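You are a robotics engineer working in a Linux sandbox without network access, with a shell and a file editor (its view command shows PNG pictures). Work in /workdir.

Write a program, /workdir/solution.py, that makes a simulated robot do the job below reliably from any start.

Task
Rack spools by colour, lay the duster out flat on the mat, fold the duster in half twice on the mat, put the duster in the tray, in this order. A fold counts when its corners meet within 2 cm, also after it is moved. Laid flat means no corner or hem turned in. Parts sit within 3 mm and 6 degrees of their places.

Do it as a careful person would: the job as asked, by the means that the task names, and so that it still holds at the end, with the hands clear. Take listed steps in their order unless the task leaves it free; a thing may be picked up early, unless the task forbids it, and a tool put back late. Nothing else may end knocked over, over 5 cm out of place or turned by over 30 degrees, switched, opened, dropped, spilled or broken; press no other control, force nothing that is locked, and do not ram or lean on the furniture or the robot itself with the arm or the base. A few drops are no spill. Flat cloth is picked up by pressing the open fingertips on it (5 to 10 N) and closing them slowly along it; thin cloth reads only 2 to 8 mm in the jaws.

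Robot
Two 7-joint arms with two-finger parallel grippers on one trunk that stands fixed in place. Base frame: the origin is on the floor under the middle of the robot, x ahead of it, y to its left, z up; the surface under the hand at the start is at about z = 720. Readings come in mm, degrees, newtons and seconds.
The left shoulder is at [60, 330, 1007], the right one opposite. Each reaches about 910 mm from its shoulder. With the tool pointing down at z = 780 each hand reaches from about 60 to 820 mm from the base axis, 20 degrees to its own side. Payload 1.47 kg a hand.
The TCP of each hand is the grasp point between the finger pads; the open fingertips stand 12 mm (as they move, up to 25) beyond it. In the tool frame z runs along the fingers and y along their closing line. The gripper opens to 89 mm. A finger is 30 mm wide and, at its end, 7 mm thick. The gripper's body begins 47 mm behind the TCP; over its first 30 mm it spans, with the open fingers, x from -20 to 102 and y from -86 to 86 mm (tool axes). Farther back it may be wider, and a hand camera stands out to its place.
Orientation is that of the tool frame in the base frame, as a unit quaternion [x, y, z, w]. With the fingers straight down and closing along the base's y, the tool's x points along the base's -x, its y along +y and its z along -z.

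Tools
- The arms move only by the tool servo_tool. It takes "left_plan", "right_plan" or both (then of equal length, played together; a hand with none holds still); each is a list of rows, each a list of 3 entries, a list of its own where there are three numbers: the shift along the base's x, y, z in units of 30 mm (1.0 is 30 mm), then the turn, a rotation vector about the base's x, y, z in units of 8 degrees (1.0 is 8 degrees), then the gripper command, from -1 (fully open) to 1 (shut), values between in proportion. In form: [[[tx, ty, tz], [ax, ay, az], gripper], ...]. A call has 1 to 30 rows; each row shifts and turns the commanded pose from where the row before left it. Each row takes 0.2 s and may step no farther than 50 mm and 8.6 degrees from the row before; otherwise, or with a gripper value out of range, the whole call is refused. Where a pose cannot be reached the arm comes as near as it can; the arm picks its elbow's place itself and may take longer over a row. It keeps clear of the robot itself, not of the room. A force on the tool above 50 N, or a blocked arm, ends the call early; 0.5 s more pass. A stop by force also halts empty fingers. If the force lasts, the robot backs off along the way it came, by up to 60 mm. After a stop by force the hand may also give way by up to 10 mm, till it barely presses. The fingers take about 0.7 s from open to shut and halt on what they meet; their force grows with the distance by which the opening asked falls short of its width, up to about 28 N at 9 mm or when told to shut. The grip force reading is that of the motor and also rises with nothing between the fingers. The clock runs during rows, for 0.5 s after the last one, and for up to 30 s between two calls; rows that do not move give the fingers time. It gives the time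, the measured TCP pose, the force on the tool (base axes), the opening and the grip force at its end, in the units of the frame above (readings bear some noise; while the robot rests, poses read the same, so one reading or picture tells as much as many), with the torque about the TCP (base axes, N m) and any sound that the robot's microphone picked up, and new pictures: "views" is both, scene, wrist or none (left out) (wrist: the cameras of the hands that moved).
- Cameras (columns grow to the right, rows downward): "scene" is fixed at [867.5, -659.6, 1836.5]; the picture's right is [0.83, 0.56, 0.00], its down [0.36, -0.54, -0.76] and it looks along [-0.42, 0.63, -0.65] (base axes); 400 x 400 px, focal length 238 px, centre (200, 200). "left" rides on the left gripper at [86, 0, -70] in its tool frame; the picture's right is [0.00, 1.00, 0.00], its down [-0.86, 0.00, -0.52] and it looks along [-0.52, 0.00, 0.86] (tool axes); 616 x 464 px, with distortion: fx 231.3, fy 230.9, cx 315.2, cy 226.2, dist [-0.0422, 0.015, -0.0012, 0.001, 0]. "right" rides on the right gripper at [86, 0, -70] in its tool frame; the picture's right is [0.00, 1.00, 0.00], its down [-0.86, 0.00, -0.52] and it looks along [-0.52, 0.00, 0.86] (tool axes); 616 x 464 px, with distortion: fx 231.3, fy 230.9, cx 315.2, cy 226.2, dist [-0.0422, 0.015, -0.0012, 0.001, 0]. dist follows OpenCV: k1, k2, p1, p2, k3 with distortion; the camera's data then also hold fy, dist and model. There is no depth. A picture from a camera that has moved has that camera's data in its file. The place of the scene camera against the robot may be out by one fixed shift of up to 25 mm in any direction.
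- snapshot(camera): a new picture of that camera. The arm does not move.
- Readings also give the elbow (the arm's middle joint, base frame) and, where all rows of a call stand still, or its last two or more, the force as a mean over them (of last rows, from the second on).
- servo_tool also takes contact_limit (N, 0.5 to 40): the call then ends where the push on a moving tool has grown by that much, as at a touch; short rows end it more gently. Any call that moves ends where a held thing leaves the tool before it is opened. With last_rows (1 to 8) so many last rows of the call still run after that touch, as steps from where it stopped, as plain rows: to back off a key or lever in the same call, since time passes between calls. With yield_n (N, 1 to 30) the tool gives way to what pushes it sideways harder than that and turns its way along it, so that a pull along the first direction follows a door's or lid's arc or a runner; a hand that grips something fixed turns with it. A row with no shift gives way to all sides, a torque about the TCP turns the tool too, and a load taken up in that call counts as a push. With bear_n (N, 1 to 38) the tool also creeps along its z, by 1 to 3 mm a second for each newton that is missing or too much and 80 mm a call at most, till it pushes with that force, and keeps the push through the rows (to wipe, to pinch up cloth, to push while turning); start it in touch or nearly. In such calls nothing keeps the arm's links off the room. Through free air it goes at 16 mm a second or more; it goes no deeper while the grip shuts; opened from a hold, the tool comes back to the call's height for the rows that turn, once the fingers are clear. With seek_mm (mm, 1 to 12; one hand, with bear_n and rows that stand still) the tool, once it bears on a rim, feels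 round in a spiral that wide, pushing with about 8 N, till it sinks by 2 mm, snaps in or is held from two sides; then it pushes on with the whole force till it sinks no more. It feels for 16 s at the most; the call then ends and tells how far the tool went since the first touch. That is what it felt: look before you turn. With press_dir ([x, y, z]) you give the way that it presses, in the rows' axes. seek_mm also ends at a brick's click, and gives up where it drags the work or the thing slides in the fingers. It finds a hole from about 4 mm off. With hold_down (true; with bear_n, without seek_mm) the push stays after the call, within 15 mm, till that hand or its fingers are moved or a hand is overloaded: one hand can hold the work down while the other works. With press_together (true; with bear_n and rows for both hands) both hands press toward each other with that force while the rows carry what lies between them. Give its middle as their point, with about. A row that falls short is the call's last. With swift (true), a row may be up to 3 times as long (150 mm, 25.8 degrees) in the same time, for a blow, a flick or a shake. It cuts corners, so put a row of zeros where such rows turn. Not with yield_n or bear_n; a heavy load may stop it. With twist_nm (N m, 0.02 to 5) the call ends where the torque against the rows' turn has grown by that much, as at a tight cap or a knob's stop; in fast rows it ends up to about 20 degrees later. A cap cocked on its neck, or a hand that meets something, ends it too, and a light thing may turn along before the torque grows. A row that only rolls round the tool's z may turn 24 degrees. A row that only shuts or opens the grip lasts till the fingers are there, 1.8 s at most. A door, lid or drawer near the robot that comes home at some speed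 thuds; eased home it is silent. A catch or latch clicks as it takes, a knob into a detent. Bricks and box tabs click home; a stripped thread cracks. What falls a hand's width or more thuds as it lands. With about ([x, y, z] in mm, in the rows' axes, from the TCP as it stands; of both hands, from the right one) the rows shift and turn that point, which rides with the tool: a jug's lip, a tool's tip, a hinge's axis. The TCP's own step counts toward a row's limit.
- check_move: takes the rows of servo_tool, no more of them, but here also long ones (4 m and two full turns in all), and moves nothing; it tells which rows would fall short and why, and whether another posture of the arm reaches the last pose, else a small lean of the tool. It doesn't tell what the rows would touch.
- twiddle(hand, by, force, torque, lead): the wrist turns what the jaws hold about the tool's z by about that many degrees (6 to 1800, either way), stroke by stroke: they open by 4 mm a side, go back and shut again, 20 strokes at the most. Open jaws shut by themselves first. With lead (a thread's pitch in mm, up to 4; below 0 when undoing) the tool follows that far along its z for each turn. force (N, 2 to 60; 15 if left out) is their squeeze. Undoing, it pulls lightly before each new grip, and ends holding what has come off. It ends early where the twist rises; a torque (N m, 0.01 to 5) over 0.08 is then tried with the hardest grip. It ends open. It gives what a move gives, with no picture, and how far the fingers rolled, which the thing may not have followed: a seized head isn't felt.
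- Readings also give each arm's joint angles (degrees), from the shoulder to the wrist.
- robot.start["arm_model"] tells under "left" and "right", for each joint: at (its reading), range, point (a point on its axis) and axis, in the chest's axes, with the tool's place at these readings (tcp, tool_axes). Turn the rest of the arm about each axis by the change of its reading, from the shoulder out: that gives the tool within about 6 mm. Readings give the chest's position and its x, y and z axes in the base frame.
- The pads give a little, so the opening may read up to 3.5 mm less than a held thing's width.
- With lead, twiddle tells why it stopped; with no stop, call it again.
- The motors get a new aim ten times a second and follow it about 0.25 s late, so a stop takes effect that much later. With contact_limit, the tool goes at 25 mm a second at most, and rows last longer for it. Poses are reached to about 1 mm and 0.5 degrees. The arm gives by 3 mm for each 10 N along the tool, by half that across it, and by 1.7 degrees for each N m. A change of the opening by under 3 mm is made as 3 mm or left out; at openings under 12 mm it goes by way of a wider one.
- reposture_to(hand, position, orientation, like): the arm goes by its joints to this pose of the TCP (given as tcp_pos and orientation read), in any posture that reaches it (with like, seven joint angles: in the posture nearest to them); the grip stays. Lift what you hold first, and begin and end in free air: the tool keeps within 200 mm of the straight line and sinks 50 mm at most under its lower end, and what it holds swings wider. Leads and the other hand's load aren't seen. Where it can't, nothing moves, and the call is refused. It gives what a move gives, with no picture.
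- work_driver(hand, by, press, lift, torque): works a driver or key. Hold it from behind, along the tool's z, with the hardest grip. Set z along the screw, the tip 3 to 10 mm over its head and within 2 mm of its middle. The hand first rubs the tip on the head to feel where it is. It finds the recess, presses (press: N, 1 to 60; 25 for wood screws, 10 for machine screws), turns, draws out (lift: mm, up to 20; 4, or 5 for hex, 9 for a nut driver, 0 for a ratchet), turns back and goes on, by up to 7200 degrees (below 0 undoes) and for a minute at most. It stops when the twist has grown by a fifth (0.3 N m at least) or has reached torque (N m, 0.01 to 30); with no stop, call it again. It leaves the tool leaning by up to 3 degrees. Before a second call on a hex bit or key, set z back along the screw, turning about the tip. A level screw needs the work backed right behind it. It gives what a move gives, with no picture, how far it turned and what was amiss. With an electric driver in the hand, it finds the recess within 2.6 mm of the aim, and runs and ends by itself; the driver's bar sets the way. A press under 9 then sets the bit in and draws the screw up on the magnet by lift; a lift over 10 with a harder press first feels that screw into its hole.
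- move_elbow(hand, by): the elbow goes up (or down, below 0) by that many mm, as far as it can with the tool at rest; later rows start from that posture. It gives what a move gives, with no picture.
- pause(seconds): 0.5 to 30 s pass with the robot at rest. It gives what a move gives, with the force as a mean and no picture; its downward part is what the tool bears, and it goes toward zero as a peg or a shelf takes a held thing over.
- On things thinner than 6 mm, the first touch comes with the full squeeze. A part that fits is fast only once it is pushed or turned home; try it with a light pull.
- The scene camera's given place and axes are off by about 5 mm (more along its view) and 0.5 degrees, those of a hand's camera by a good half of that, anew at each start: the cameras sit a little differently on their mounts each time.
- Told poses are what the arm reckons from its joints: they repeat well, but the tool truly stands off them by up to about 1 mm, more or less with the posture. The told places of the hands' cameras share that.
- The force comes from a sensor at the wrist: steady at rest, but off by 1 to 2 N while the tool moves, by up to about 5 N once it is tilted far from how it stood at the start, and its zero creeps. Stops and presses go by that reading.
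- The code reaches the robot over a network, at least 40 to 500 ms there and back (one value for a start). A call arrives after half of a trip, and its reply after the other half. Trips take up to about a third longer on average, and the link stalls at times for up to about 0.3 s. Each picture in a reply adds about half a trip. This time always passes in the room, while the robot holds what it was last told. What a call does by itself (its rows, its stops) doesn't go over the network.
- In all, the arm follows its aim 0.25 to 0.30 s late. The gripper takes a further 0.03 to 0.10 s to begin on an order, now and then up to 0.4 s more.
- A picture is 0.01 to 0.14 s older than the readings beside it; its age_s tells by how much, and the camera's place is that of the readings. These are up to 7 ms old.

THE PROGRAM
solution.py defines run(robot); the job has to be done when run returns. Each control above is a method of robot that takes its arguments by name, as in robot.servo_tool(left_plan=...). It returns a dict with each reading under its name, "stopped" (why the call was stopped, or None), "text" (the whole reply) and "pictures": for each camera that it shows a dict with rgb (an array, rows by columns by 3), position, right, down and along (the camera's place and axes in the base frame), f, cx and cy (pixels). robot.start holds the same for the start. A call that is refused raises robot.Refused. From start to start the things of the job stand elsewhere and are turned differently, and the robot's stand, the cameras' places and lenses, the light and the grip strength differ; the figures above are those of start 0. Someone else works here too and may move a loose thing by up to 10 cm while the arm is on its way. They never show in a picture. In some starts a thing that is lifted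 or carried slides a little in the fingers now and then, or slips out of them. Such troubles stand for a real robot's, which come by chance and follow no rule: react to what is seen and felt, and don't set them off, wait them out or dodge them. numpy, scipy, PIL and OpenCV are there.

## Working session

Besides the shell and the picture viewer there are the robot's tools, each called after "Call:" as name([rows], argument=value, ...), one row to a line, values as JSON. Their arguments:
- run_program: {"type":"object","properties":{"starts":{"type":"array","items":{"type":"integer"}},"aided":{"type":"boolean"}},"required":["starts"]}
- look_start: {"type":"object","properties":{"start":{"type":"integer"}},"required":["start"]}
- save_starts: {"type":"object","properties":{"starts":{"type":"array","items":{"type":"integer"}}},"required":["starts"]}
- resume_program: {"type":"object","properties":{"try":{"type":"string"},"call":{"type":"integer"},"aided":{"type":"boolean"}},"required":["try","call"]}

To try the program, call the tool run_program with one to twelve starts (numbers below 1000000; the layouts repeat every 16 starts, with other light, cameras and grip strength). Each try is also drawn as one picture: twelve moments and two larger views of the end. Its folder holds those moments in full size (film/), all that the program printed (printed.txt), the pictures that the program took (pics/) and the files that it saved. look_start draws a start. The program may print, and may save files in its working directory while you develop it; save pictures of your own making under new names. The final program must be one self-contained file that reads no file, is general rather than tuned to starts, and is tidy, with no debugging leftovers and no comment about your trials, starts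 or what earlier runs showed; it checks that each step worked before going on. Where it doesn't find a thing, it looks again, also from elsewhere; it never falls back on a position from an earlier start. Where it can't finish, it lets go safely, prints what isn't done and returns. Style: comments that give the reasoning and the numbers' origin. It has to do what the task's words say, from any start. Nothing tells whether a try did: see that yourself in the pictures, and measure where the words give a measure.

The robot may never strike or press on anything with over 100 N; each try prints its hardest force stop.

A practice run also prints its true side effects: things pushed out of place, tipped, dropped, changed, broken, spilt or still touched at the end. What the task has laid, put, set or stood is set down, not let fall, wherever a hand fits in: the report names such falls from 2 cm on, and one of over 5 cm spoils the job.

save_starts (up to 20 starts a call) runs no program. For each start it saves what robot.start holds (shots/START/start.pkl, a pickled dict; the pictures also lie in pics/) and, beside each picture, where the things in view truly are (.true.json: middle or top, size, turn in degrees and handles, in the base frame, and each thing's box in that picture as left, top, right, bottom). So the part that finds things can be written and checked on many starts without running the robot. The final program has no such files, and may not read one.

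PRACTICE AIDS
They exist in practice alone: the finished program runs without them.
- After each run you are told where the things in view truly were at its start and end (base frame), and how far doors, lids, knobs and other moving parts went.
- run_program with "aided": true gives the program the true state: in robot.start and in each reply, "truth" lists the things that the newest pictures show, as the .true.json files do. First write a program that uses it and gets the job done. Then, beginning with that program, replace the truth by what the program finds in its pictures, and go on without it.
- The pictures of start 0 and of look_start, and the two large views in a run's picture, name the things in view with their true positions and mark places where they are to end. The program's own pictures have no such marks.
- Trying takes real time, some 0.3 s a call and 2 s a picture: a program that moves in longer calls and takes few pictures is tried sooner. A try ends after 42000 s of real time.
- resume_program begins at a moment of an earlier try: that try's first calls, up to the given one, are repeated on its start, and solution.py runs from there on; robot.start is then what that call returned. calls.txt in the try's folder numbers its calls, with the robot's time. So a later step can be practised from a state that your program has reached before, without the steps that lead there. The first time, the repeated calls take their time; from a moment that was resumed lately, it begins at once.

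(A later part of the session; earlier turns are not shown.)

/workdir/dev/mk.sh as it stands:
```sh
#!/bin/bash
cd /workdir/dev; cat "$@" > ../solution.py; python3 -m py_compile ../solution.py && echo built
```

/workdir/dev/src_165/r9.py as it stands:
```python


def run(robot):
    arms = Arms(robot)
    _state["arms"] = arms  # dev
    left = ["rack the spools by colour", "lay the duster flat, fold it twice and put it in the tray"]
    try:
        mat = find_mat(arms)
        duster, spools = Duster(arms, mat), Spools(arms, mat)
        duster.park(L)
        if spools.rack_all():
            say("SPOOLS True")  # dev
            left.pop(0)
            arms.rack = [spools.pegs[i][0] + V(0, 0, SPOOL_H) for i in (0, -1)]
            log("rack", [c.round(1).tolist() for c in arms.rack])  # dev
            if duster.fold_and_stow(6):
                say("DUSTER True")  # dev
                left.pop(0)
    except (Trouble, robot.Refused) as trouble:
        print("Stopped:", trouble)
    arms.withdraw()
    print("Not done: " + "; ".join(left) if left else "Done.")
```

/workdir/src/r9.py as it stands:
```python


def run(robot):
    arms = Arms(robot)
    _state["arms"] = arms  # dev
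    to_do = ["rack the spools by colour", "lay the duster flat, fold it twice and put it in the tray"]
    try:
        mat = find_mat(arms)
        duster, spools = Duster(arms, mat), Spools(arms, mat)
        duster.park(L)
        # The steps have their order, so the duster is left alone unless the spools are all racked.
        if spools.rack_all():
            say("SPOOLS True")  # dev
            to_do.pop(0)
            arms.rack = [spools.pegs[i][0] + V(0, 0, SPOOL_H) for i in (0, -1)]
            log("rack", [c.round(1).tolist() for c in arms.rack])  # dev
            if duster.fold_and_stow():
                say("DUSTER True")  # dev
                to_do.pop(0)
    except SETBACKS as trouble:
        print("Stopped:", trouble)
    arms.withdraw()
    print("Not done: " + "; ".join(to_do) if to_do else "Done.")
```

```bash
cd /workdir && ls && ls src && cat fin.sh mk.sh && wc -l src/* && awk 'length>150 {print FILENAME": "FNR": "length}' src/*.py
```

```text
__pycache__
dev
fin.sh
mk.sh
pics
runs
shots
solution.py
src
start0
_res.py
a_core.py
b_see.py
c_bench.py
d_spool.py
e_cloth.py
r1.py
r10.py
r11.py
r2.py
r3.py
r4.py
r5.py
r6.py
r7.py
r9.py
z_dev.py
#!/bin/bash
cd /workdir/src; cat a_core.py b_see.py c_bench.py d_spool.py e_cloth.py r9.py | grep -v '# dev$' > ../solution.py; cd ..; python3 -m py_compile solution.py && echo built final; python3 -m pyflakes solution.py 2>/dev/null; wc -l solution.py; grep -nE '\b(say|log|peek|say_cloth|VAR|truth)\(' solution.py | grep -v np.log; awk 'length>150{print FILENAME": "FNR": "length}' solution.py
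#!/bin/bash
cd /workdir/src; cat a_core.py b_see.py $(ls c_*.py d_*.py e_*.py 2>/dev/null) z_dev.py "$@" > ../solution.py; python3 -m py_compile ../solution.py && echo built
    31 src/_res.py
   256 src/a_core.py
   224 src/b_see.py
   131 src/c_bench.py
   403 src/d_spool.py
   742 src/e_cloth.py
    14 src/r1.py
    10 src/r10.py
    16 src/r11.py
    24 src/r2.py
    27 src/r3.py
    30 src/r4.py
    24 src/r5.py
    28 src/r6.py
    13 src/r7.py
    23 src/r9.py
    83 src/z_dev.py
  2079 total
src/_res.py: 8: 1921
src/_res.py: 23: 178
src/a_core.py: 209: 154
src/d_spool.py: 58: 156
src/d_spool.py: 103: 155
src/d_spool.py: 169: 153
src/d_spool.py: 357: 154
src/e_cloth.py: 495: 232
src/r2.py: 24: 366
src/r4.py: 20: 158
src/z_dev.py: 36: 153
```

```bash
cd /workdir && cat src/a_core.py src/b_see.py
```

```text
"""Racks the spools by colour, lays the duster flat on the mat, folds it in half twice and puts it in the tray.

All things are found with the hand cameras, which are first calibrated on the mat's sides. The cameras give no depth, but all lies at
known heights over the table, so pictures are redrawn as seen from straight above and measured there. Each step ends with a look or
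a reading that tells whether it worked; if it didn't, the hands let go low down and the work goes on from what a new look shows.

Lengths are in mm and angles in degrees, in the base frame. The sizes of the things are as measured in the pictures.
"""
from collections import namedtuple
from contextlib import suppress
from itertools import combinations

import numpy as np
import cv2
from scipy.optimize import least_squares, linear_sum_assignment
from scipy.spatial.transform import Rotation as Rot

L, R = HANDS = ("left", "right")
SIDE = {L: 1.0, R: -1.0}
OTHER = {L: R, R: L}
SHOULDER = {L: np.array([60.0, 330.0, 1007.0]), R: np.array([60.0, -330.0, 1007.0])}
DOWN = Rot.from_quat([0, 1, 0, 0])
OPEN = 89.0
TABLE_Z = 720.0
MAT_Z, MAT_HALF = 723.0, 180.0
# From the TCP up the tool to the wrist's joints, by the arm's model.
WRIST = 247.0
# The order of any four corners: near right, far right, far left, near left.
SQUARE = np.array([[-1.0, -1.0], [1.0, -1.0], [1.0, 1.0], [-1.0, 1.0]])


class Trouble(Exception):
    """A step did not work out; the caller lets go, looks again and decides anew."""


# Besides Trouble: what a fit raises where a picture holds too little of the shape that it is to measure.
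SETBACKS = (Trouble, ValueError, IndexError, TypeError, cv2.error)


# ---------------------------------------------------------------- Geometry and the arms


def V(*a):
    return np.array(a, float)


def norm(v):
    return float(np.linalg.norm(v))


def unit(v):
    return np.asarray(v, float) / (norm(v) + 1e-12)


def perp(v):
    return V(-v[1], v[0])


def heading(v):
    return float(np.degrees(np.arctan2(v[1], v[0])))


def direction(deg):
    return V(np.cos(np.radians(deg)), np.sin(np.radians(deg)))


def wrap(deg):
    return (deg + 180) % 360 - 180


def attitude(yaw, lean=(0, 0)):
    """Tool orientation. yaw: the heading the hand camera looks to. lean: the way (xy) and degrees the fingertips swing out."""
    return Rot.from_rotvec([lean[1], -lean[0], 0], degrees=True) * Rot.from_euler("z", yaw, degrees=True) * DOWN


def azimuth(h, p):
    return heading(np.asarray(p[:2]) - SHOULDER[h][:2])


def wind(h, yaw, p):
    """The yaw's value within the one turn that the last joint allows; its stop lies where the camera faces the shoulder."""
    return azimuth(h, p) + (yaw - azimuth(h, p)) % 360 - (0 if h == L else 360)


def yaw_room(h, yaw, p):
    """Degrees left between this (wound) yaw and the last joint's nearer stop."""
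    rel = (yaw - azimuth(h, p)) * SIDE[h]
    return min(rel, 360 - rel) - 5


def stretch_of(h, p, lean):
    """From the shoulder to the forearm's end, which lies 76 to the shoulder's side of the wrist. 648 is the arm's full stretch."""
    z = attitude(0, lean).apply([0, 0, 1])
    w = np.asarray(p, float) - WRIST * z - SHOULDER[h]
    return norm(w - 76 * unit(w - (w @ z) * z))


def lean_for(h, p, along=None, base=(0, 0), limit=628):
    """The least outward lean (only along the given line, if any) that brings p within reach."""
    out = unit(np.asarray(p[:2], float) - SHOULDER[h][:2])
    if along is not None:
        out = along * np.sign(along @ out)
    for a in range(0, 81, 2):
        lean = base + out * a
        if stretch_of(h, p, lean) <= limit:
            break
    return lean


def tip_length(w):
    """How far the fingertips stand beyond the TCP; the linkage swings them forward as they shut."""
    return float(np.interp(w, [0, 36, 50, 70, 84, 89], [26, 25, 23.5, 19.7, 15, 12]))


def tips_at(xy, z, yaw, lean, w):
    """The aim that puts the middle of the fingertips over xy and their lowest edge at z."""
    ax = attitude(yaw, lean).as_matrix()
    tip = ax[:, 2] * tip_length(w)
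    low = abs(ax[2, 0]) * 15 + abs(ax[2, 1]) * (w / 2 + 7)
    return dict(p=V(xy[0] - tip[0], xy[1] - tip[1], z + low - tip[2]), yaw=yaw, lean=V(*lean), w=w)


def apart(a, b):
    """The room between two hands (place, yaw, lean), each taken as two balls: its body and its camera."""
    a, b = (pose[:3] + attitude(pose[3], pose[4:6]).apply([[0, 0, -60], [75, 0, -60]]) for pose in (a, b))
    return (np.linalg.norm(a[:, None] - b, axis=2) - np.add.outer((60, 30), (60, 30))).min()


def rest(hands, rows=1):
    """A leg in which these hands stand still."""
    return {h: {} for h in hands} | {"rows": rows}


class Arms:
    """Moves the hands through lists of aims, and keeps the newest readings and pictures."""

    def __init__(self, robot):
        self.robot = robot
        self.last = robot.pause(seconds=0.5)
        self.pictures = dict(robot.start["pictures"])
        self.mount = {h: np.zeros(6) for h in HANDS}
        self.asked = {h: 0.0 if self.gap(h) < 12 else self.gap(h) for h in HANDS}
        # The tops of the two end spools, once all are racked.
        self.rack = None

    def view(self, h):
        return View(self.pictures[h], self.mount[h])

    def pos(self, h):
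        return V(*self.last[h + "_tcp_pos"])

    def rot(self, h):
        return Rot.from_quat(self.last[h + "_orientation"])

    def gap(self, h):
        return self.last[h + "_grip_width"]

    def tips(self, h):
        return self.pos(h) + self.rot(h).apply([0, 0, tip_length(self.gap(h))])

    def yaw_lean(self, h):
        """The inverse of attitude; the last joint's reading tells how the yaw is wound."""
        z = self.rot(h).apply([0, 0, 1])
        lean = unit(z[:2]) * np.degrees(np.arccos(np.clip(-z[2], -1, 1)))
        yaw = heading((attitude(0, lean) * DOWN.inv()).inv().apply(self.rot(h).apply([-1, 0, 0])))
        by_joint = azimuth(h, self.pos(h)) + (180 + self.last[h + "_joint angles"][6]) * SIDE[h]
        return by_joint + wrap(yaw - by_joint), lean

    def call(self, name, **kw):
        try:
            reply = getattr(self.robot, name)(**kw)
        except self.robot.Refused as refusal:
            raise Trouble(f"a move was refused: {refusal}") from refusal
        self.pictures.update(reply.get("pictures") or {})
        if name in ("snapshot", "check_move"): return reply  # dev
        self.last = reply
        return reply

    def room(self, p, yaw, lean, w):
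        """How far a hand's body stays above the height of the tray's rim, and all of the hand from the filled rack."""
        if self.rack is None:
            return 99.0
        rail = [[x, y * (55 + 0.35 * w), -47] for x in (-20, 20) for y in (-1, 1)]
        camera = [[x, y, z] for x in (60, 102) for y in (-20, 20) for z in (-47, -90)]
        tips = [[x, y * (w / 2 + 7), tip_length(w)] for x in (-15, 15) for y in (-1, 1)]
        pts = p + attitude(yaw, lean).apply(rail + camera + tips)
        a, b = self.rack
        foot = a + np.outer(np.clip((pts - a) @ unit(b - a), 0, norm(b - a)), unit(b - a))
        aside = np.linalg.norm((pts - foot)[:, :2], axis=1)
        return min(pts[:-4, 2].min() - TRAY_RIM_Z, np.maximum(aside - 30, pts[:, 2] - a[2]).min())

    def rows(self, legs, step, turn):
        """A leg maps hands to aims: p (place), z (height), d (shift), yaw, lean, w (opening); "rows" and "step" slow it."""
        path = {h: [np.r_[self.pos(h), self.yaw_lean(h)[0], self.yaw_lean(h)[1], self.asked[h]]] for h in HANDS}
        for leg in legs:
            goal, n = {}, leg.get("rows", 1)
            for h in HANDS:
                g, aim = path[h][-1].copy(), leg.get(h, {})
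                g[:3] = aim.get("p", g[:3]) + aim.get("d", 0)
                g[2], g[3], g[4:6], g[6] = aim.get("z", g[2]), aim.get("yaw", g[3]), aim.get("lean", g[4:6]), aim.get("w", g[6])
                e = g - path[h][-1]
                n = max(n, int(np.ceil(norm(e[:3]) / leg.get("step", step))), int(np.ceil((abs(e[3]) + norm(e[4:6])) / turn)))
                goal[h] = g
            for h in HANDS:
                path[h] += list(np.linspace(path[h][-1], goal[h], n + 1)[1:])
        rows = {h: [] for h in HANDS if any(h in leg for leg in legs)}
        for h in rows:
            rooms = [min(self.room(a[:3], a[3], a[4:6], a[6]), apart(a, b)) for a, b in zip(path[h], path[OTHER[h]])]
            if min(rooms) < 8: log("   ~ room", _state["n"] + 2, h, round(rooms[0]), round(min(rooms)), path[h][np.argmin(rooms)].round().tolist())  # dev
            # A hand that starts out too near to something may still move away from it.
            if min(rooms) < min(rooms[0], 1) - 1:
                raise Trouble("a hand has no room for its move")
            for a, b in zip(path[h], path[h][1:]):
                spin = (attitude(b[3], b[4:6]) * attitude(a[3], a[4:6]).inv()).as_rotvec(degrees=True)
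                rows[h].append([((b - a)[:3] / 30).tolist(), (spin / 8).tolist(), float(np.clip(1 - 2 * b[6] / OPEN, -1, 1))])
        return rows

    def move(self, *legs, step=40.0, turn=8.0, views="none", may_stop=False, **options):
        """Plays the legs. A stop or a pose out of reach raises Trouble, unless a stop is what the move is for."""
        rows = self.rows(legs, step, turn)
        total = len(next(iter(rows.values())))
        for i in range(0, total, 30):
            plan = {h + "_plan": rows[h][i:i + 30] for h in rows}
            reply = self.call("servo_tool", views=views if i + 30 >= total else "none", **plan, **options)
            short = "out of reach" in reply["text"]
            for h in rows:
                self.asked[h] = (1 - plan[h + "_plan"][-1][2]) * OPEN / 2
                # A stop also halts the fingers.
                if (short or reply["stopped"]) and abs(self.asked[h] - self.gap(h)) > 8 and self.asked[h] > 0:
                    self.asked[h] = self.gap(h) if self.gap(h) > 12 else 0.0
            if short or (reply["stopped"] and not may_stop):
                raise Trouble(reply["stopped"] or "out of reach")
            if reply["stopped"]:
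                break
        return reply

    def travel(self, *legs, **options):
        """A quick move through free air; the still row at its end stops it from cutting the corner."""
        return self.move(*legs, rest(h for h in HANDS if any(h in leg for leg in legs)), step=100, turn=22, swift=True, **options)

    def tidy(self, h):
        """In high, free air: puts right an elbow that has drifted aside or a wrist that has turned over; either would soon meet a joint's stop."""
        joints, p = self.last[h + "_joint angles"], self.pos(h)
        if abs(joints[2]) > 60 or abs(joints[4]) > 75:
            like = [-SIDE[h] * azimuth(h, p), 10, 0, 100, 0, 75, wrap((self.yaw_lean(h)[0] - azimuth(h, p)) * SIDE[h] - 180)]
            with suppress(Trouble):
                self.call("reposture_to", hand=h, position=p.tolist(), orientation=self.rot(h).as_quat().tolist(), like=like)
            log("   tidy", h, joints, self.last[h + "_joint angles"])  # dev

    def withdraw(self):
        """Opens both hands and lifts them clear, as far as they get."""
        for h in HANDS:
            with suppress(Trouble):
                self.move({h: dict(w=max(self.gap(h), 40))}, {h: dict(z=max(self.pos(h)[2], 930), lean=lean_for(h, V(*self.pos(h)[:2], 930)))})
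            if self.pos(h)[2] > 880:
                self.tidy(h)


# ---------------------------------------------------------------- Pictures

def level(xy, z):
    xy = np.asarray(xy, float)
    return np.concatenate([xy, np.full(xy.shape[:-1] + (1,), z)], -1)


class View:
    """One picture with its camera: maps between pixels and the base frame."""

    def __init__(self, pic, mount=(0, 0, 0, 0, 0, 0)):
        """mount: how far the camera sits off its told place, in its own axes: three shifts (mm), three turns (degrees)."""
        self.rgb = np.asarray(pic["rgb"])
        told = np.array([pic["right"], pic["down"], pic["along"]], float)
        self.eye = V(*pic["position"]) + V(*mount[:3]) @ told
        self.axes = Rot.from_rotvec(mount[3:], degrees=True).as_matrix().T @ told
        self.K = np.array([[pic["f"], 0, pic["cx"] - 0.5], [0, pic.get("fy", pic["f"]), pic["cy"] - 0.5], [0, 0, 1.0]])
        self.dist = np.array(pic.get("dist", np.zeros(5)), float)

    def pixels(self, pts):
        q = (np.asarray(pts, float) - self.eye) @ self.axes.T
        depth = np.maximum(q[..., 2], 1e-6)
        x, y = q[..., 0] / depth, q[..., 1] / depth
        # The lens model folds back far outside the picture, so such points are sent off it for good.
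        outside = x * x + y * y > 4.0
        x, y = np.where(outside, 3.0, x), np.where(outside, 3.0, y)
        r2 = x * x + y * y
        k1, k2, p1, p2, k3 = self.dist
        k = 1 + r2 * (k1 + r2 * (k2 + r2 * k3))
        u = x * k + 2 * p1 * x * y + p2 * (r2 + 2 * x * x)
        v = y * k + p1 * (r2 + 2 * y * y) + 2 * p2 * x * y
        return np.stack([self.K[0, 0] * u + self.K[0, 2], self.K[1, 1] * v + self.K[1, 2]], -1)

    def rays(self, px):
        n = cv2.undistortPointsIter(np.asarray(px, float).reshape(-1, 1, 2), self.K, self.dist, None, None, (3, 20, 1e-9)).reshape(-1, 2)
        return np.c_[n, np.ones(len(n))] @ self.axes

    def on_plane(self, px, z):
        d = self.rays(px)
        return self.eye + d * ((z - self.eye[2]) / d[:, 2])[:, None]

    def sample(self, pts):
        """The colours at these points of the room (an array of rows by columns by 3), and which of them the picture shows."""
        px = self.pixels(pts).astype(np.float32)
        return cv2.remap(self.rgb, px, None, cv2.INTER_CUBIC), cv2.remap(self.clear(), px, None, cv2.INTER_LINEAR) == 255

    def clear(self):
        """Pixels that the hand's own open fingers and body leave free."""
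        v, u = np.indices(self.rgb.shape[:2])
        du, dv = abs(u - self.K[0, 2]), v - self.K[1, 2]
        return ((dv < 35) | ((du < 66) & (dv < 170))).astype(np.uint8) * 255


class Plan:
    """A grid on a level z, rows along x and columns along y, onto which pictures are redrawn as seen from straight above."""

    def __init__(self, centre, half, z, scale=1.0):
        half = np.broadcast_to(half, 2)
        self.z, self.scale = z, scale
        self.origin = np.asarray(centre[:2], float) - half
        self.xy = np.stack(np.meshgrid(*[self.origin[i] + scale * np.arange(int(2 * half[i] / scale) + 1) for i in (0, 1)], indexing="ij"), -1)

    def draw(self, view):
        """The picture on this grid, and where it shows anything."""
        return view.sample(level(self.xy, self.z))

    def mm(self, col_row):
        return self.origin + self.scale * np.asarray(col_row, float)[..., ::-1]

    def cell(self, xy):
        return ((np.asarray(xy, float)[..., :2] - self.origin) / self.scale)[..., ::-1]


def yellowness(rgb):
    """A share of the brightness, so that it holds in light and shade: about 0.5 on the duster, 0.1 on the table, below 0 on the mat."""
    c = rgb.astype(np.float32) + 4
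    return (c[..., 0] + c[..., 1] - 2 * c[..., 2]) / c.sum(-1)


def largest(mask):
    n, label, stats, _ = cv2.connectedComponentsWithStats(mask.astype(np.uint8))
    return label == 1 + np.argmax(stats[1:, 4]) if n > 1 else mask


class Outline:
    """The duster's shape on the table: where all the pictures that show the spot agree on cloth."""

    def __init__(self, views, mat, z=MAT_Z + 1.5):
        self.views, self.shapes = views, []
        self.plan = plan = Plan(mat[:2] + V(0, 170), (320, 440), z)
        on_mat = abs(plan.xy - mat[:2]).max(-1) < MAT_HALF - 4
        for view in views:
            rgb, clear = plan.draw(view)
            soft = cv2.GaussianBlur(rgb, (0, 0), 1.0)
            yellow = yellowness(soft)
            # Ridges shine almost white, which still stands out on the mat. The test for green keeps out the red tray.
            sheen = cv2.erode(((yellow > 0.28) | (on_mat & (yellow > 0.05))).astype(np.uint8), np.ones((5, 5))) > 0
            self.shapes.append((clear & ((yellow > 0.28) | sheen) & (soft[..., 1] > 0.62 * soft[..., 0]), clear))
        votes, seen = np.sum(self.shapes, 0)
        mask = cv2.morphologyEx(((votes == seen) & (seen > 0)).astype(np.uint8), cv2.MORPH_OPEN, np.ones((3, 3)))
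        rims = cv2.findContours(mask, cv2.RETR_EXTERNAL, cv2.CHAIN_APPROX_NONE)[0]
        if not rims or max(map(cv2.contourArea, rims)) < 3000:
            raise Trouble("the duster is not in view")
        rim = max(rims, key=cv2.contourArea)
        self.mask = cv2.drawContours(np.zeros_like(mask), [rim], -1, 1, -1)
        self.area = float(self.mask.sum())
        self.whole = not np.any(cv2.dilate(self.mask, np.ones((7, 7))) & (seen == 0))
        self.centre = plan.xy[self.mask > 0].mean(0)
        self.depth = cv2.distanceTransform(self.mask, cv2.DIST_L2, 5)
        self.rim = plan.mm(rim[:, 0])
        self.polygon = plan.mm(cv2.approxPolyDP(rim, 6.0, True)[:, 0])
        if cv2.contourArea(self.polygon.astype(np.float32), True) < 0:
            self.polygon = self.polygon[::-1]

    def wedge(self, tip, radius=40):
        """The way into the cloth from a point of the rim, and the angle that the cloth fills there."""
        pts = self.plan.xy[self.mask > 0]
        near = pts[np.linalg.norm(pts - tip, axis=1) < radius]
        return unit(near.mean(0) - tip), len(near) / (np.pi * radius ** 2) * 360

    def corners(self):
        """The four rim points that span the most: near right, far right, far left, near left."""
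        hull = cv2.approxPolyDP(cv2.convexHull(self.rim.astype(np.float32)), 1.5, True)[:, 0].astype(float)
        quads = hull[np.array(list(combinations(range(len(hull)), 4)))]
        d1, d2 = quads[:, 2] - quads[:, 0], quads[:, 3] - quads[:, 1]
        quad = quads[np.argmax(abs(d1[:, 0] * d2[:, 1] - d1[:, 1] * d2[:, 0]))]
        quad = quad[np.argsort([heading(c - quad.mean(0)) for c in quad])]
        return np.roll(quad, -np.argmax([np.sum(np.roll(quad, -k, 0) * SQUARE) for k in range(4)]), 0)

    def tips(self):
        """The same four corners of a nearly open duster, also where one only peeps out from a pleat: the sharp bends near the diagonals."""
        disc = cv2.getStructuringElement(cv2.MORPH_ELLIPSE, (33, 33)).astype(np.float32)
        col, row = self.plan.cell(self.rim).round().astype(int).T
        angle = cv2.filter2D(self.mask.astype(np.float32), -1, disc * 360 / disc.sum())[row, col]
        box = cv2.boxPoints(cv2.minAreaRect(self.rim.astype(np.float32)))
        rim, ways = self.rim - box.mean(0), [unit(max(box - box.mean(0), key=lambda c: c @ way)) for way in SQUARE]
        return np.array([self.rim[np.argmin(angle + 2 * abs(rim @ perp(u)) - rim @ u)] for u in ways])

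    def best_corner(self, cost):
        """The rim point most like a true corner: square close up and farther in, and standing well out. With the way in from it."""
        def fault(c):
            return abs(self.wedge(c, 12)[1] - 100) + abs(self.wedge(c, 26)[1] - 90) - 0.25 * norm(c - self.centre) + cost(c)
        tip = min(map(self.sharpen, self.polygon), key=fault)
        return tip, self.wedge(tip, 26)[0]

    def sharpen(self, rough):
        """The very tip of the bend near this point of the rim."""
        inward = self.wedge(rough, 26)[0]
        return min(self.rim[np.linalg.norm(self.rim - rough, axis=1) < 10], key=lambda c: c @ inward)

    def frame(self):
        """Where the straight lines along the four sides cross, how far the rim stays from each crossing, and the deepest dent in each side."""
        quad, lines, dents = self.corners(), [], []
        for a, b in zip(quad, np.roll(quad, -1, 0)):
            i, j = sorted(np.linalg.norm(self.rim - c, axis=1).argmin() for c in (a, b))
            arc = min(self.rim[i:j], np.r_[self.rim[j:], self.rim[:i]], key=len)
            u = unit(b - a)
            along, inward = ((arc - a) @ np.c_[u, perp(u)]).T
            side = keep = (along > 12) & (along < norm(b - a) - 12)
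            if side.sum() < 20:
                raise Trouble("the duster has no four sides")
            # Flaws only ever take cloth away from a hem, so the line is fitted to the outer 60 % of it.
            for _ in range(4):
                line = np.polyfit(along[keep], inward[keep], 1)
                off = inward - np.polyval(line, along)
                keep = side & (off < np.percentile(off[side], 60) + 0.5)
            lines.append((a + perp(u) * line[1], u + perp(u) * line[0]))
            dents.append(off[side].max())
        quad = np.array([p + d * np.linalg.solve(np.c_[d, -e], q - p)[0] for (p, d), (q, e) in zip(lines, np.roll(lines, 1, 0))])
        return quad, np.linalg.norm(self.rim - quad[:, None], axis=2).min(1), V(*dents)

    def lift(self, tip):
        """How high a tip stands: the more slantwise from within a camera sees it, the farther out it appears."""
        out, near = unit(tip - self.centre), np.linalg.norm(self.plan.xy - tip, axis=2) < 30
        sights = [((tip - view.eye[:2]) @ out / (view.eye[2] - self.plan.z), np.sort(self.plan.xy[largest(shape & near)] @ out)[-4])
                  for view, (shape, clear) in zip(self.views, self.shapes) if clear[near].all() and shape[near].sum() > 50]
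        return np.polyfit(*np.transpose(sights), 1)[0] if len(sights) > 1 else 0.0

    def bulge(self, corners):
        """How high a folded duster's two open sides stand at most, found in the same way. A corner tucked in between the layers raises them."""
        heights = []
        for end, sign in zip(corners[[1, 3]], (-1, 1)):
            u = unit(end - corners[0])
            out = perp(u) * sign
            for xy in corners[0] + np.outer(range(10, 71, 10), u):
                strip = self.plan.cell(xy + np.arange(-20, 30, 0.5)[:, None, None] * out + np.outer(range(-3, 4), u)).astype(np.float32)
                slants = [(xy - view.eye[:2]) @ out / (view.eye[2] - self.plan.z) for view in self.views]
                reaches = [50 * cv2.remap(shape.astype(np.float32), strip, None, cv2.INTER_LINEAR).mean() for shape, _ in self.shapes]
                heights.append(np.polyfit(slants, reaches, 1)[0])
        return max(heights)

    def roughness(self):
        """The step in brightness, as a share per mm, that 150 mm2 of a folded duster's top exceed. A layer that lies turned back casts such shade."""
        plan = Plan(self.centre, 110, self.plan.z)
        grey = np.log(cv2.GaussianBlur(plan.draw(self.views[0])[0][..., :2].mean(2), (0, 0), 1.5) + 4)
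        depth = cv2.remap(self.depth, self.plan.cell(plan.xy).astype(np.float32), None, cv2.INTER_LINEAR)
        top = (depth > 22) & (np.linalg.norm(plan.xy - self.corners()[0], axis=2) < 125)
        return np.sort(np.hypot(*np.gradient(grey))[top])[-150]

    def layers(self):
        """For a folded duster, on the two sides that meet at its near right corner: how far the top ends short, and the width across."""
        tip, found = self.corners()[0], []
        for end, sign in zip(self.corners()[[1, 3]], (1, -1)):
            u = unit(end - tip)
            along, across = (self.rim - tip) @ u, (self.rim - tip) @ perp(u)
            near = (along > 15) & (along < 75) & (abs(across) < 20)
            slope, shift = np.polyfit(along[near], across[near], 1)
            p, u = tip + perp(u) * shift, unit(u + perp(u) * slope)
            inward, steps = perp(u) * sign, []
            along, across = np.arange(15, 61.0)[:, None, None], np.arange(40.0)[:, None]
            # The top layer's hem shades the layer below: a rise in brightness going inward, along a line nearly parallel to the side.
            for slope in np.arange(-0.2, 0.11, 0.05):
                xy = p + along * u + (across + slope * along) * inward
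                grey = self.views[0].sample(level(xy, self.plan.z + 1))[0][..., :2].mean((0, 2))
                beyond = np.r_[grey[8:], [grey[-1]] * 4]
                rise = (grey[4:] - grey[:-4] - 0.5 * (beyond - grey[4:]).clip(0)) / grey[4:]
                steps += [(r, at) for r, at in zip(rise, across[2:-2, 0]) if at + slope * 60 > 6]
            rise, at = max(steps)
            depth = (self.rim[abs((self.rim - p) @ u - 35) < 10] - p) @ inward
            # The weave alone makes steps of up to 2.8 %.
            found.append((at if rise > 0.028 else 0.0, np.median(depth[depth > 70]) - np.median(depth[depth < 70])))
        return np.array(found).T
```

```bash
cd /workdir && cat src/c_bench.py && cat src/r9.py src/r10.py src/z_dev.py
```

```text
# ---------------------------------------------------------------- The mat and the tray

# The mat's outline is its top edge from within and its bottom edge from without; half way serves for both.
RIM_Z = MAT_Z - 1.5


def blueness(rgb):
    c = rgb.astype(np.float32) + 4
    return (c[..., 2] - c[..., 0]) / c.sum(-1)


def rough_mat(views):
    """The big blue square on the table: x, y, turn and half side, good to some millimetres. None if it isn't seen whole."""
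    plan = Plan((600, 0), (400, 700), MAT_Z, 3.0)
    mask = np.zeros(plan.xy.shape[:2], bool)
    for view in views:
        rgb, clear = plan.draw(view)
        blue = cv2.GaussianBlur(blueness(rgb), (0, 0), 1.0)
        mask |= clear & (blue > np.median(blue[clear]) + 0.08) & (rgb[..., 1] > rgb[..., 0])
    mask = cv2.morphologyEx(mask.astype(np.uint8), cv2.MORPH_OPEN, np.ones((9, 9)))
    for rim in sorted(cv2.findContours(mask, cv2.RETR_EXTERNAL, cv2.CHAIN_APPROX_NONE)[0], key=cv2.contourArea, reverse=True):
        centre, size, turn = cv2.minAreaRect(plan.mm(rim[:, 0]).astype(np.float32))
        if 300 < min(size) and max(size) < 1.1 * min(size) and 9 * cv2.contourArea(rim) > 0.7 * size[0] * size[1]:
            return V(*centre, (turn + 45) % 90 - 45, np.mean(size) / 2)
    return None


def mat_edges(view, mat):
    """Pixels on the mat's four sides, with the side's number. Mat and table differ most in red."""
    across = np.arange(-14, 14.1, 0.5)
    found = []
    for side in range(4):
        out = direction(mat[2] + 90 * side)
        xy = mat[:2] + np.arange(15 - mat[3], mat[3] - 14, 10)[:, None, None] * perp(out) + (mat[3] + across)[:, None] * out
        rgb, clear = view.sample(level(xy, RIM_Z))
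        red = cv2.blur(rgb[..., 0].astype(np.float32), (3, 1))
        for i in np.flatnonzero(clear.all(1)):
            k = 8 + np.argmax(red[i, 12:-4] - red[i, 4:-12])
            inner, outer = rgb[i, k - 8:k - 5].mean(0), rgb[i, k + 6:k + 9].mean(0)
            if outer[0] > 1.4 * inner[0] and blueness(inner) > blueness(outer) + 0.08 and yellowness(outer) < 0.2:
                share = np.clip((red[i, k - 6:k + 7] - inner[0]) / (outer[0] - inner[0]), 0, 1)
                found.append((*view.pixels(level(xy[i, k] + out * 0.5 * (6.5 - share.sum()), RIM_Z)), side))
    return np.array(found).reshape(-1, 3)


def fit_mounts(shots, mat):
    """The two cameras' mounts and the mat that make its sides fall together in all pictures. shots: (hand, picture)."""
    edges = [mat_edges(View(pic), mat) for _, pic in shots]

    def misses(q):
        # The mounts are known to about 3 mm and 0.4 degrees.
        out = [q[:12] / np.tile([3, 3, 3, 0.4, 0.4, 0.4], 2)]
        for (h, pic), e in zip(shots, edges):
            if len(e):
                xy = View(pic, q[:12].reshape(2, 6)[HANDS.index(h)]).on_plane(e[:, :2], RIM_Z)[:, :2]
                out.append(np.sum((xy - q[12:14]) * direction(q[14] + 90 * e[:, 2]).T, 1) - q[15])
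        return np.concatenate(out)
    fit = least_squares(misses, np.r_[np.zeros(12), mat], loss="soft_l1", f_scale=0.7, diff_step=1e-4)
    miss = abs(fit.fun[12:])
    log("calibration", np.round(fit.x, 2).tolist(), [len(e) for e in edges], np.percentile(miss, [50, 90]).round(2))  # dev
    if len(miss) < 200 or np.median(miss) > 1.0:
        raise Trouble("the mat's sides do not agree between the pictures")
    return dict(zip(HANDS, fit.x[:12].reshape(2, 6))), fit.x[12:]


def look_from(arms, places):
    """places: hand -> (x, y, z, yaw). The still rows let the arm come to rest, as a picture is older than its pose."""
    aims = {}
    for h, (*p, yaw) in places.items():
        room = np.clip((yaw - azimuth(h, p)) * SIDE[h], 20, 340)
        aims[h] = dict(p=V(*p), yaw=azimuth(h, p) + room * SIDE[h], lean=lean_for(h, p), w=OPEN)
    arms.travel(aims, rest(aims, 4), views="wrist")
    for h in places:
        if places[h][2] > 990:
            arms.tidy(h)
    return [arms.view(h) for h in places]


def find_mat(arms):
    """Finds the mat and, from its sides as seen from three ways and heights, how the hand cameras truly sit."""
    for x, y in ((480, 0), (520, 200), (520, -200), (450, 80)):
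        with suppress(*SETBACKS):
            mat = rough_mat(look_from(arms, {h: (x, y + 200 * SIDE[h], 1130, 0) for h in HANDS}))
            if mat is None:
                continue
            shots = [(h, arms.pictures[h]) for h in HANDS]
            for ahead, aside, z, yaw in ((10, 160, 1000, 170), (-30, 130, 880, 270)):
                look_from(arms, {h: (mat[0] + ahead, mat[1] + aside * SIDE[h], z, yaw * SIDE[h]) for h in HANDS})
                shots += [(h, arms.pictures[h]) for h in HANDS]
            arms.mount, mat = fit_mounts(shots, mat)
            return mat
    raise Trouble("the mat is not in sight")


TRAY_SIDE, TRAY_RIM_Z = 225.0, 742.0


def tray_in(view, mat):
    """The red square in this picture, drawn at the height of its rim: x, y and turn. None if it isn't seen whole."""
    plan = Plan(mat[:2] + V(50, 250), (330, 450), TRAY_RIM_Z, 1.5)
    rgb, clear = plan.draw(view)
    c = cv2.GaussianBlur(rgb, (0, 0), 1.0).astype(np.float32) + 4
    red = clear & (c[..., 0] - c[..., 1] > 0.28 * c.sum(-1))
    for rim in cv2.findContours(red.astype(np.uint8), cv2.RETR_EXTERNAL, cv2.CHAIN_APPROX_NONE)[0]:
        centre, size, turn = cv2.minAreaRect(plan.mm(rim[:, 0]).astype(np.float32))
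        if max(abs(V(*size) - TRAY_SIDE)) < 25:
            return V(*centre, (turn + 45) % 90 - 45)
    return None


def look_down(arms, xy, z):
    """The left camera's picture of this spot from nearly straight above."""
    return look_from(arms, {L: (xy[0], xy[1] + 30, z, 90)})[0]


def find_tray(arms, mat):
    """From straight above only the rim shows in the tray's outline, so a first sight from anywhere is followed by one from there."""
    for place in ((60, 300), (0, 150), (0, 450), (100, 0)):
        tray = tray_in(look_down(arms, mat[:2] + place, 1080), mat)
        if tray is not None and (tray := tray_in(look_down(arms, tray, 980), mat)) is not None:
            say(f"tray {tray.round(1)}")  # dev
            return tray
    raise Trouble("the tray is not in sight")


def from_tray(tray, xy):
    """How far points lie from the tray's middle along its sides, whichever way is farther; 105 mm is its inner wall."""
    d = np.asarray(xy, float) - tray[:2]
    return np.maximum(abs(d @ direction(tray[2])), abs(d @ direction(tray[2] + 90)))


def run(robot):
    arms = Arms(robot)
    _state["arms"] = arms  # dev
    to_do = ["rack the spools by colour", "lay the duster flat, fold it twice and put it in the tray"]
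    try:
        mat = find_mat(arms)
        duster, spools = Duster(arms, mat), Spools(arms, mat)
        duster.park(L)
        # The steps have their order, so the duster is left alone unless the spools are all racked.
        if spools.rack_all():
            say("SPOOLS True")  # dev
            to_do.pop(0)
            arms.rack = [spools.pegs[i][0] + V(0, 0, SPOOL_H) for i in (0, -1)]
            log("rack", [c.round(1).tolist() for c in arms.rack])  # dev
            if duster.fold_and_stow():
                say("DUSTER True")  # dev
                to_do.pop(0)
    except SETBACKS as trouble:
        print("Stopped:", trouble)
    arms.withdraw()
    print("Not done: " + "; ".join(to_do) if to_do else "Done.")


def run(robot):
    arms = Arms(robot)
    _state["arms"] = arms  # dev
    mat = find_mat(arms)
    duster = Duster(arms, mat)
    arms.rack = [V(mat[0] + dx, mat[1] - 230, 790) for dx in (-150, 160)]
    say(f"DUSTER {duster.fold_and_stow(4)}")
    arms.withdraw()


# ---- development hooks
import json, time
_T0 = time.time()
VAR = {}
_state = dict(n=0, truth=None, arms=None)


def log(*a):
    with open("log.txt", "a") as f:
        print(*a, file=f)


def _save(name, p, truth):
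    open("p" + name + ".png", "wb").write(cv2.imencode(".png", np.asarray(p["rgb"])[:, :, ::-1])[1].tobytes())
    d = {k: (v.tolist() if hasattr(v, "tolist") else v) for k, v in p.items() if k != "rgb"}
    d["truth"] = truth
    d["mount"] = _state["arms"].mount.get(name.split("_")[1], np.zeros(6)).tolist()
    d["tag"] = _state.get("tag", "")
    json.dump(d, open("p" + name + ".json", "w"))


_call = Arms.call


def _traced(self, name, **kw):
    r = _call(self, name, **kw)
    _state["n"] += 1
    _state["arms"] = self
    if r.get("pictures"):
        _state["truth"] = r.get("truth")
        for c, p in r["pictures"].items():
            _save(f"{_state['n'] + 1:03d}_{c}", p, r.get("truth"))
    if name not in ("snapshot", "check_move"):
        extra = [l for l in r["text"].split("\n") if not l.startswith(("left_", "right_", "chest", "t:", "left joints", "right joints", "stops so far"))]
        if extra and extra[0] != "taken":
            log("   !", _state["n"] + 1, " ".join(extra)[:300])
    return r


Arms.call = _traced


def truth(name, src=None):
    return [x for x in (src or _state["truth"] or []) if x["name"] == name]


def say(tag, hands=()):
    a = _state["arms"]
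    s = f"[{_state['n'] + 1} t={a.last['t']:.0f}] {tag}"
    for h in hands:
        y, l = a.yaw_lean(h)
        s += f" | {h[0]} {np.round(a.pos(h)).astype(int).tolist()} y{y:.0f} l{l[0]:.0f},{l[1]:.0f} F{a.last[h + '_ft_force']} g{a.gap(h)}"
    log(s)


def say_cloth(tag, o=None):
    d = truth("duster")
    s = f"{tag}" + (f" area {o.area / 1000:.1f}" if o is not None else "")
    if d:
        d = d[0]
        s += f" open {d['lies_open']} top {d['top_z']:.0f} " + str([[int(v) for v in c] for c in d["own_corners"]]).replace(" ", "")
    say(s)


def say_spool(tag):
    a = _state["arms"]
    s = tag
    for t in (_state["truth"] or []):
        if t["name"] == "spool" and "centre" in t and norm(V(*t["centre"]) - a.pos(R)) < 45:
            s += f" true {(V(*t['centre']) - a.pos(R)).round(1)} tilt {t.get('tilt')}"
    say(s + f" g{a.gap(R)}")


def say_joints():
    a = _state["arms"]
    log("   joints", *[np.round(a.last[h + "_joint angles"]).astype(int).tolist() for h in HANDS])


def peek(tag):
    _state["arms"].call("snapshot", camera="scene")
    say_cloth(tag)
```

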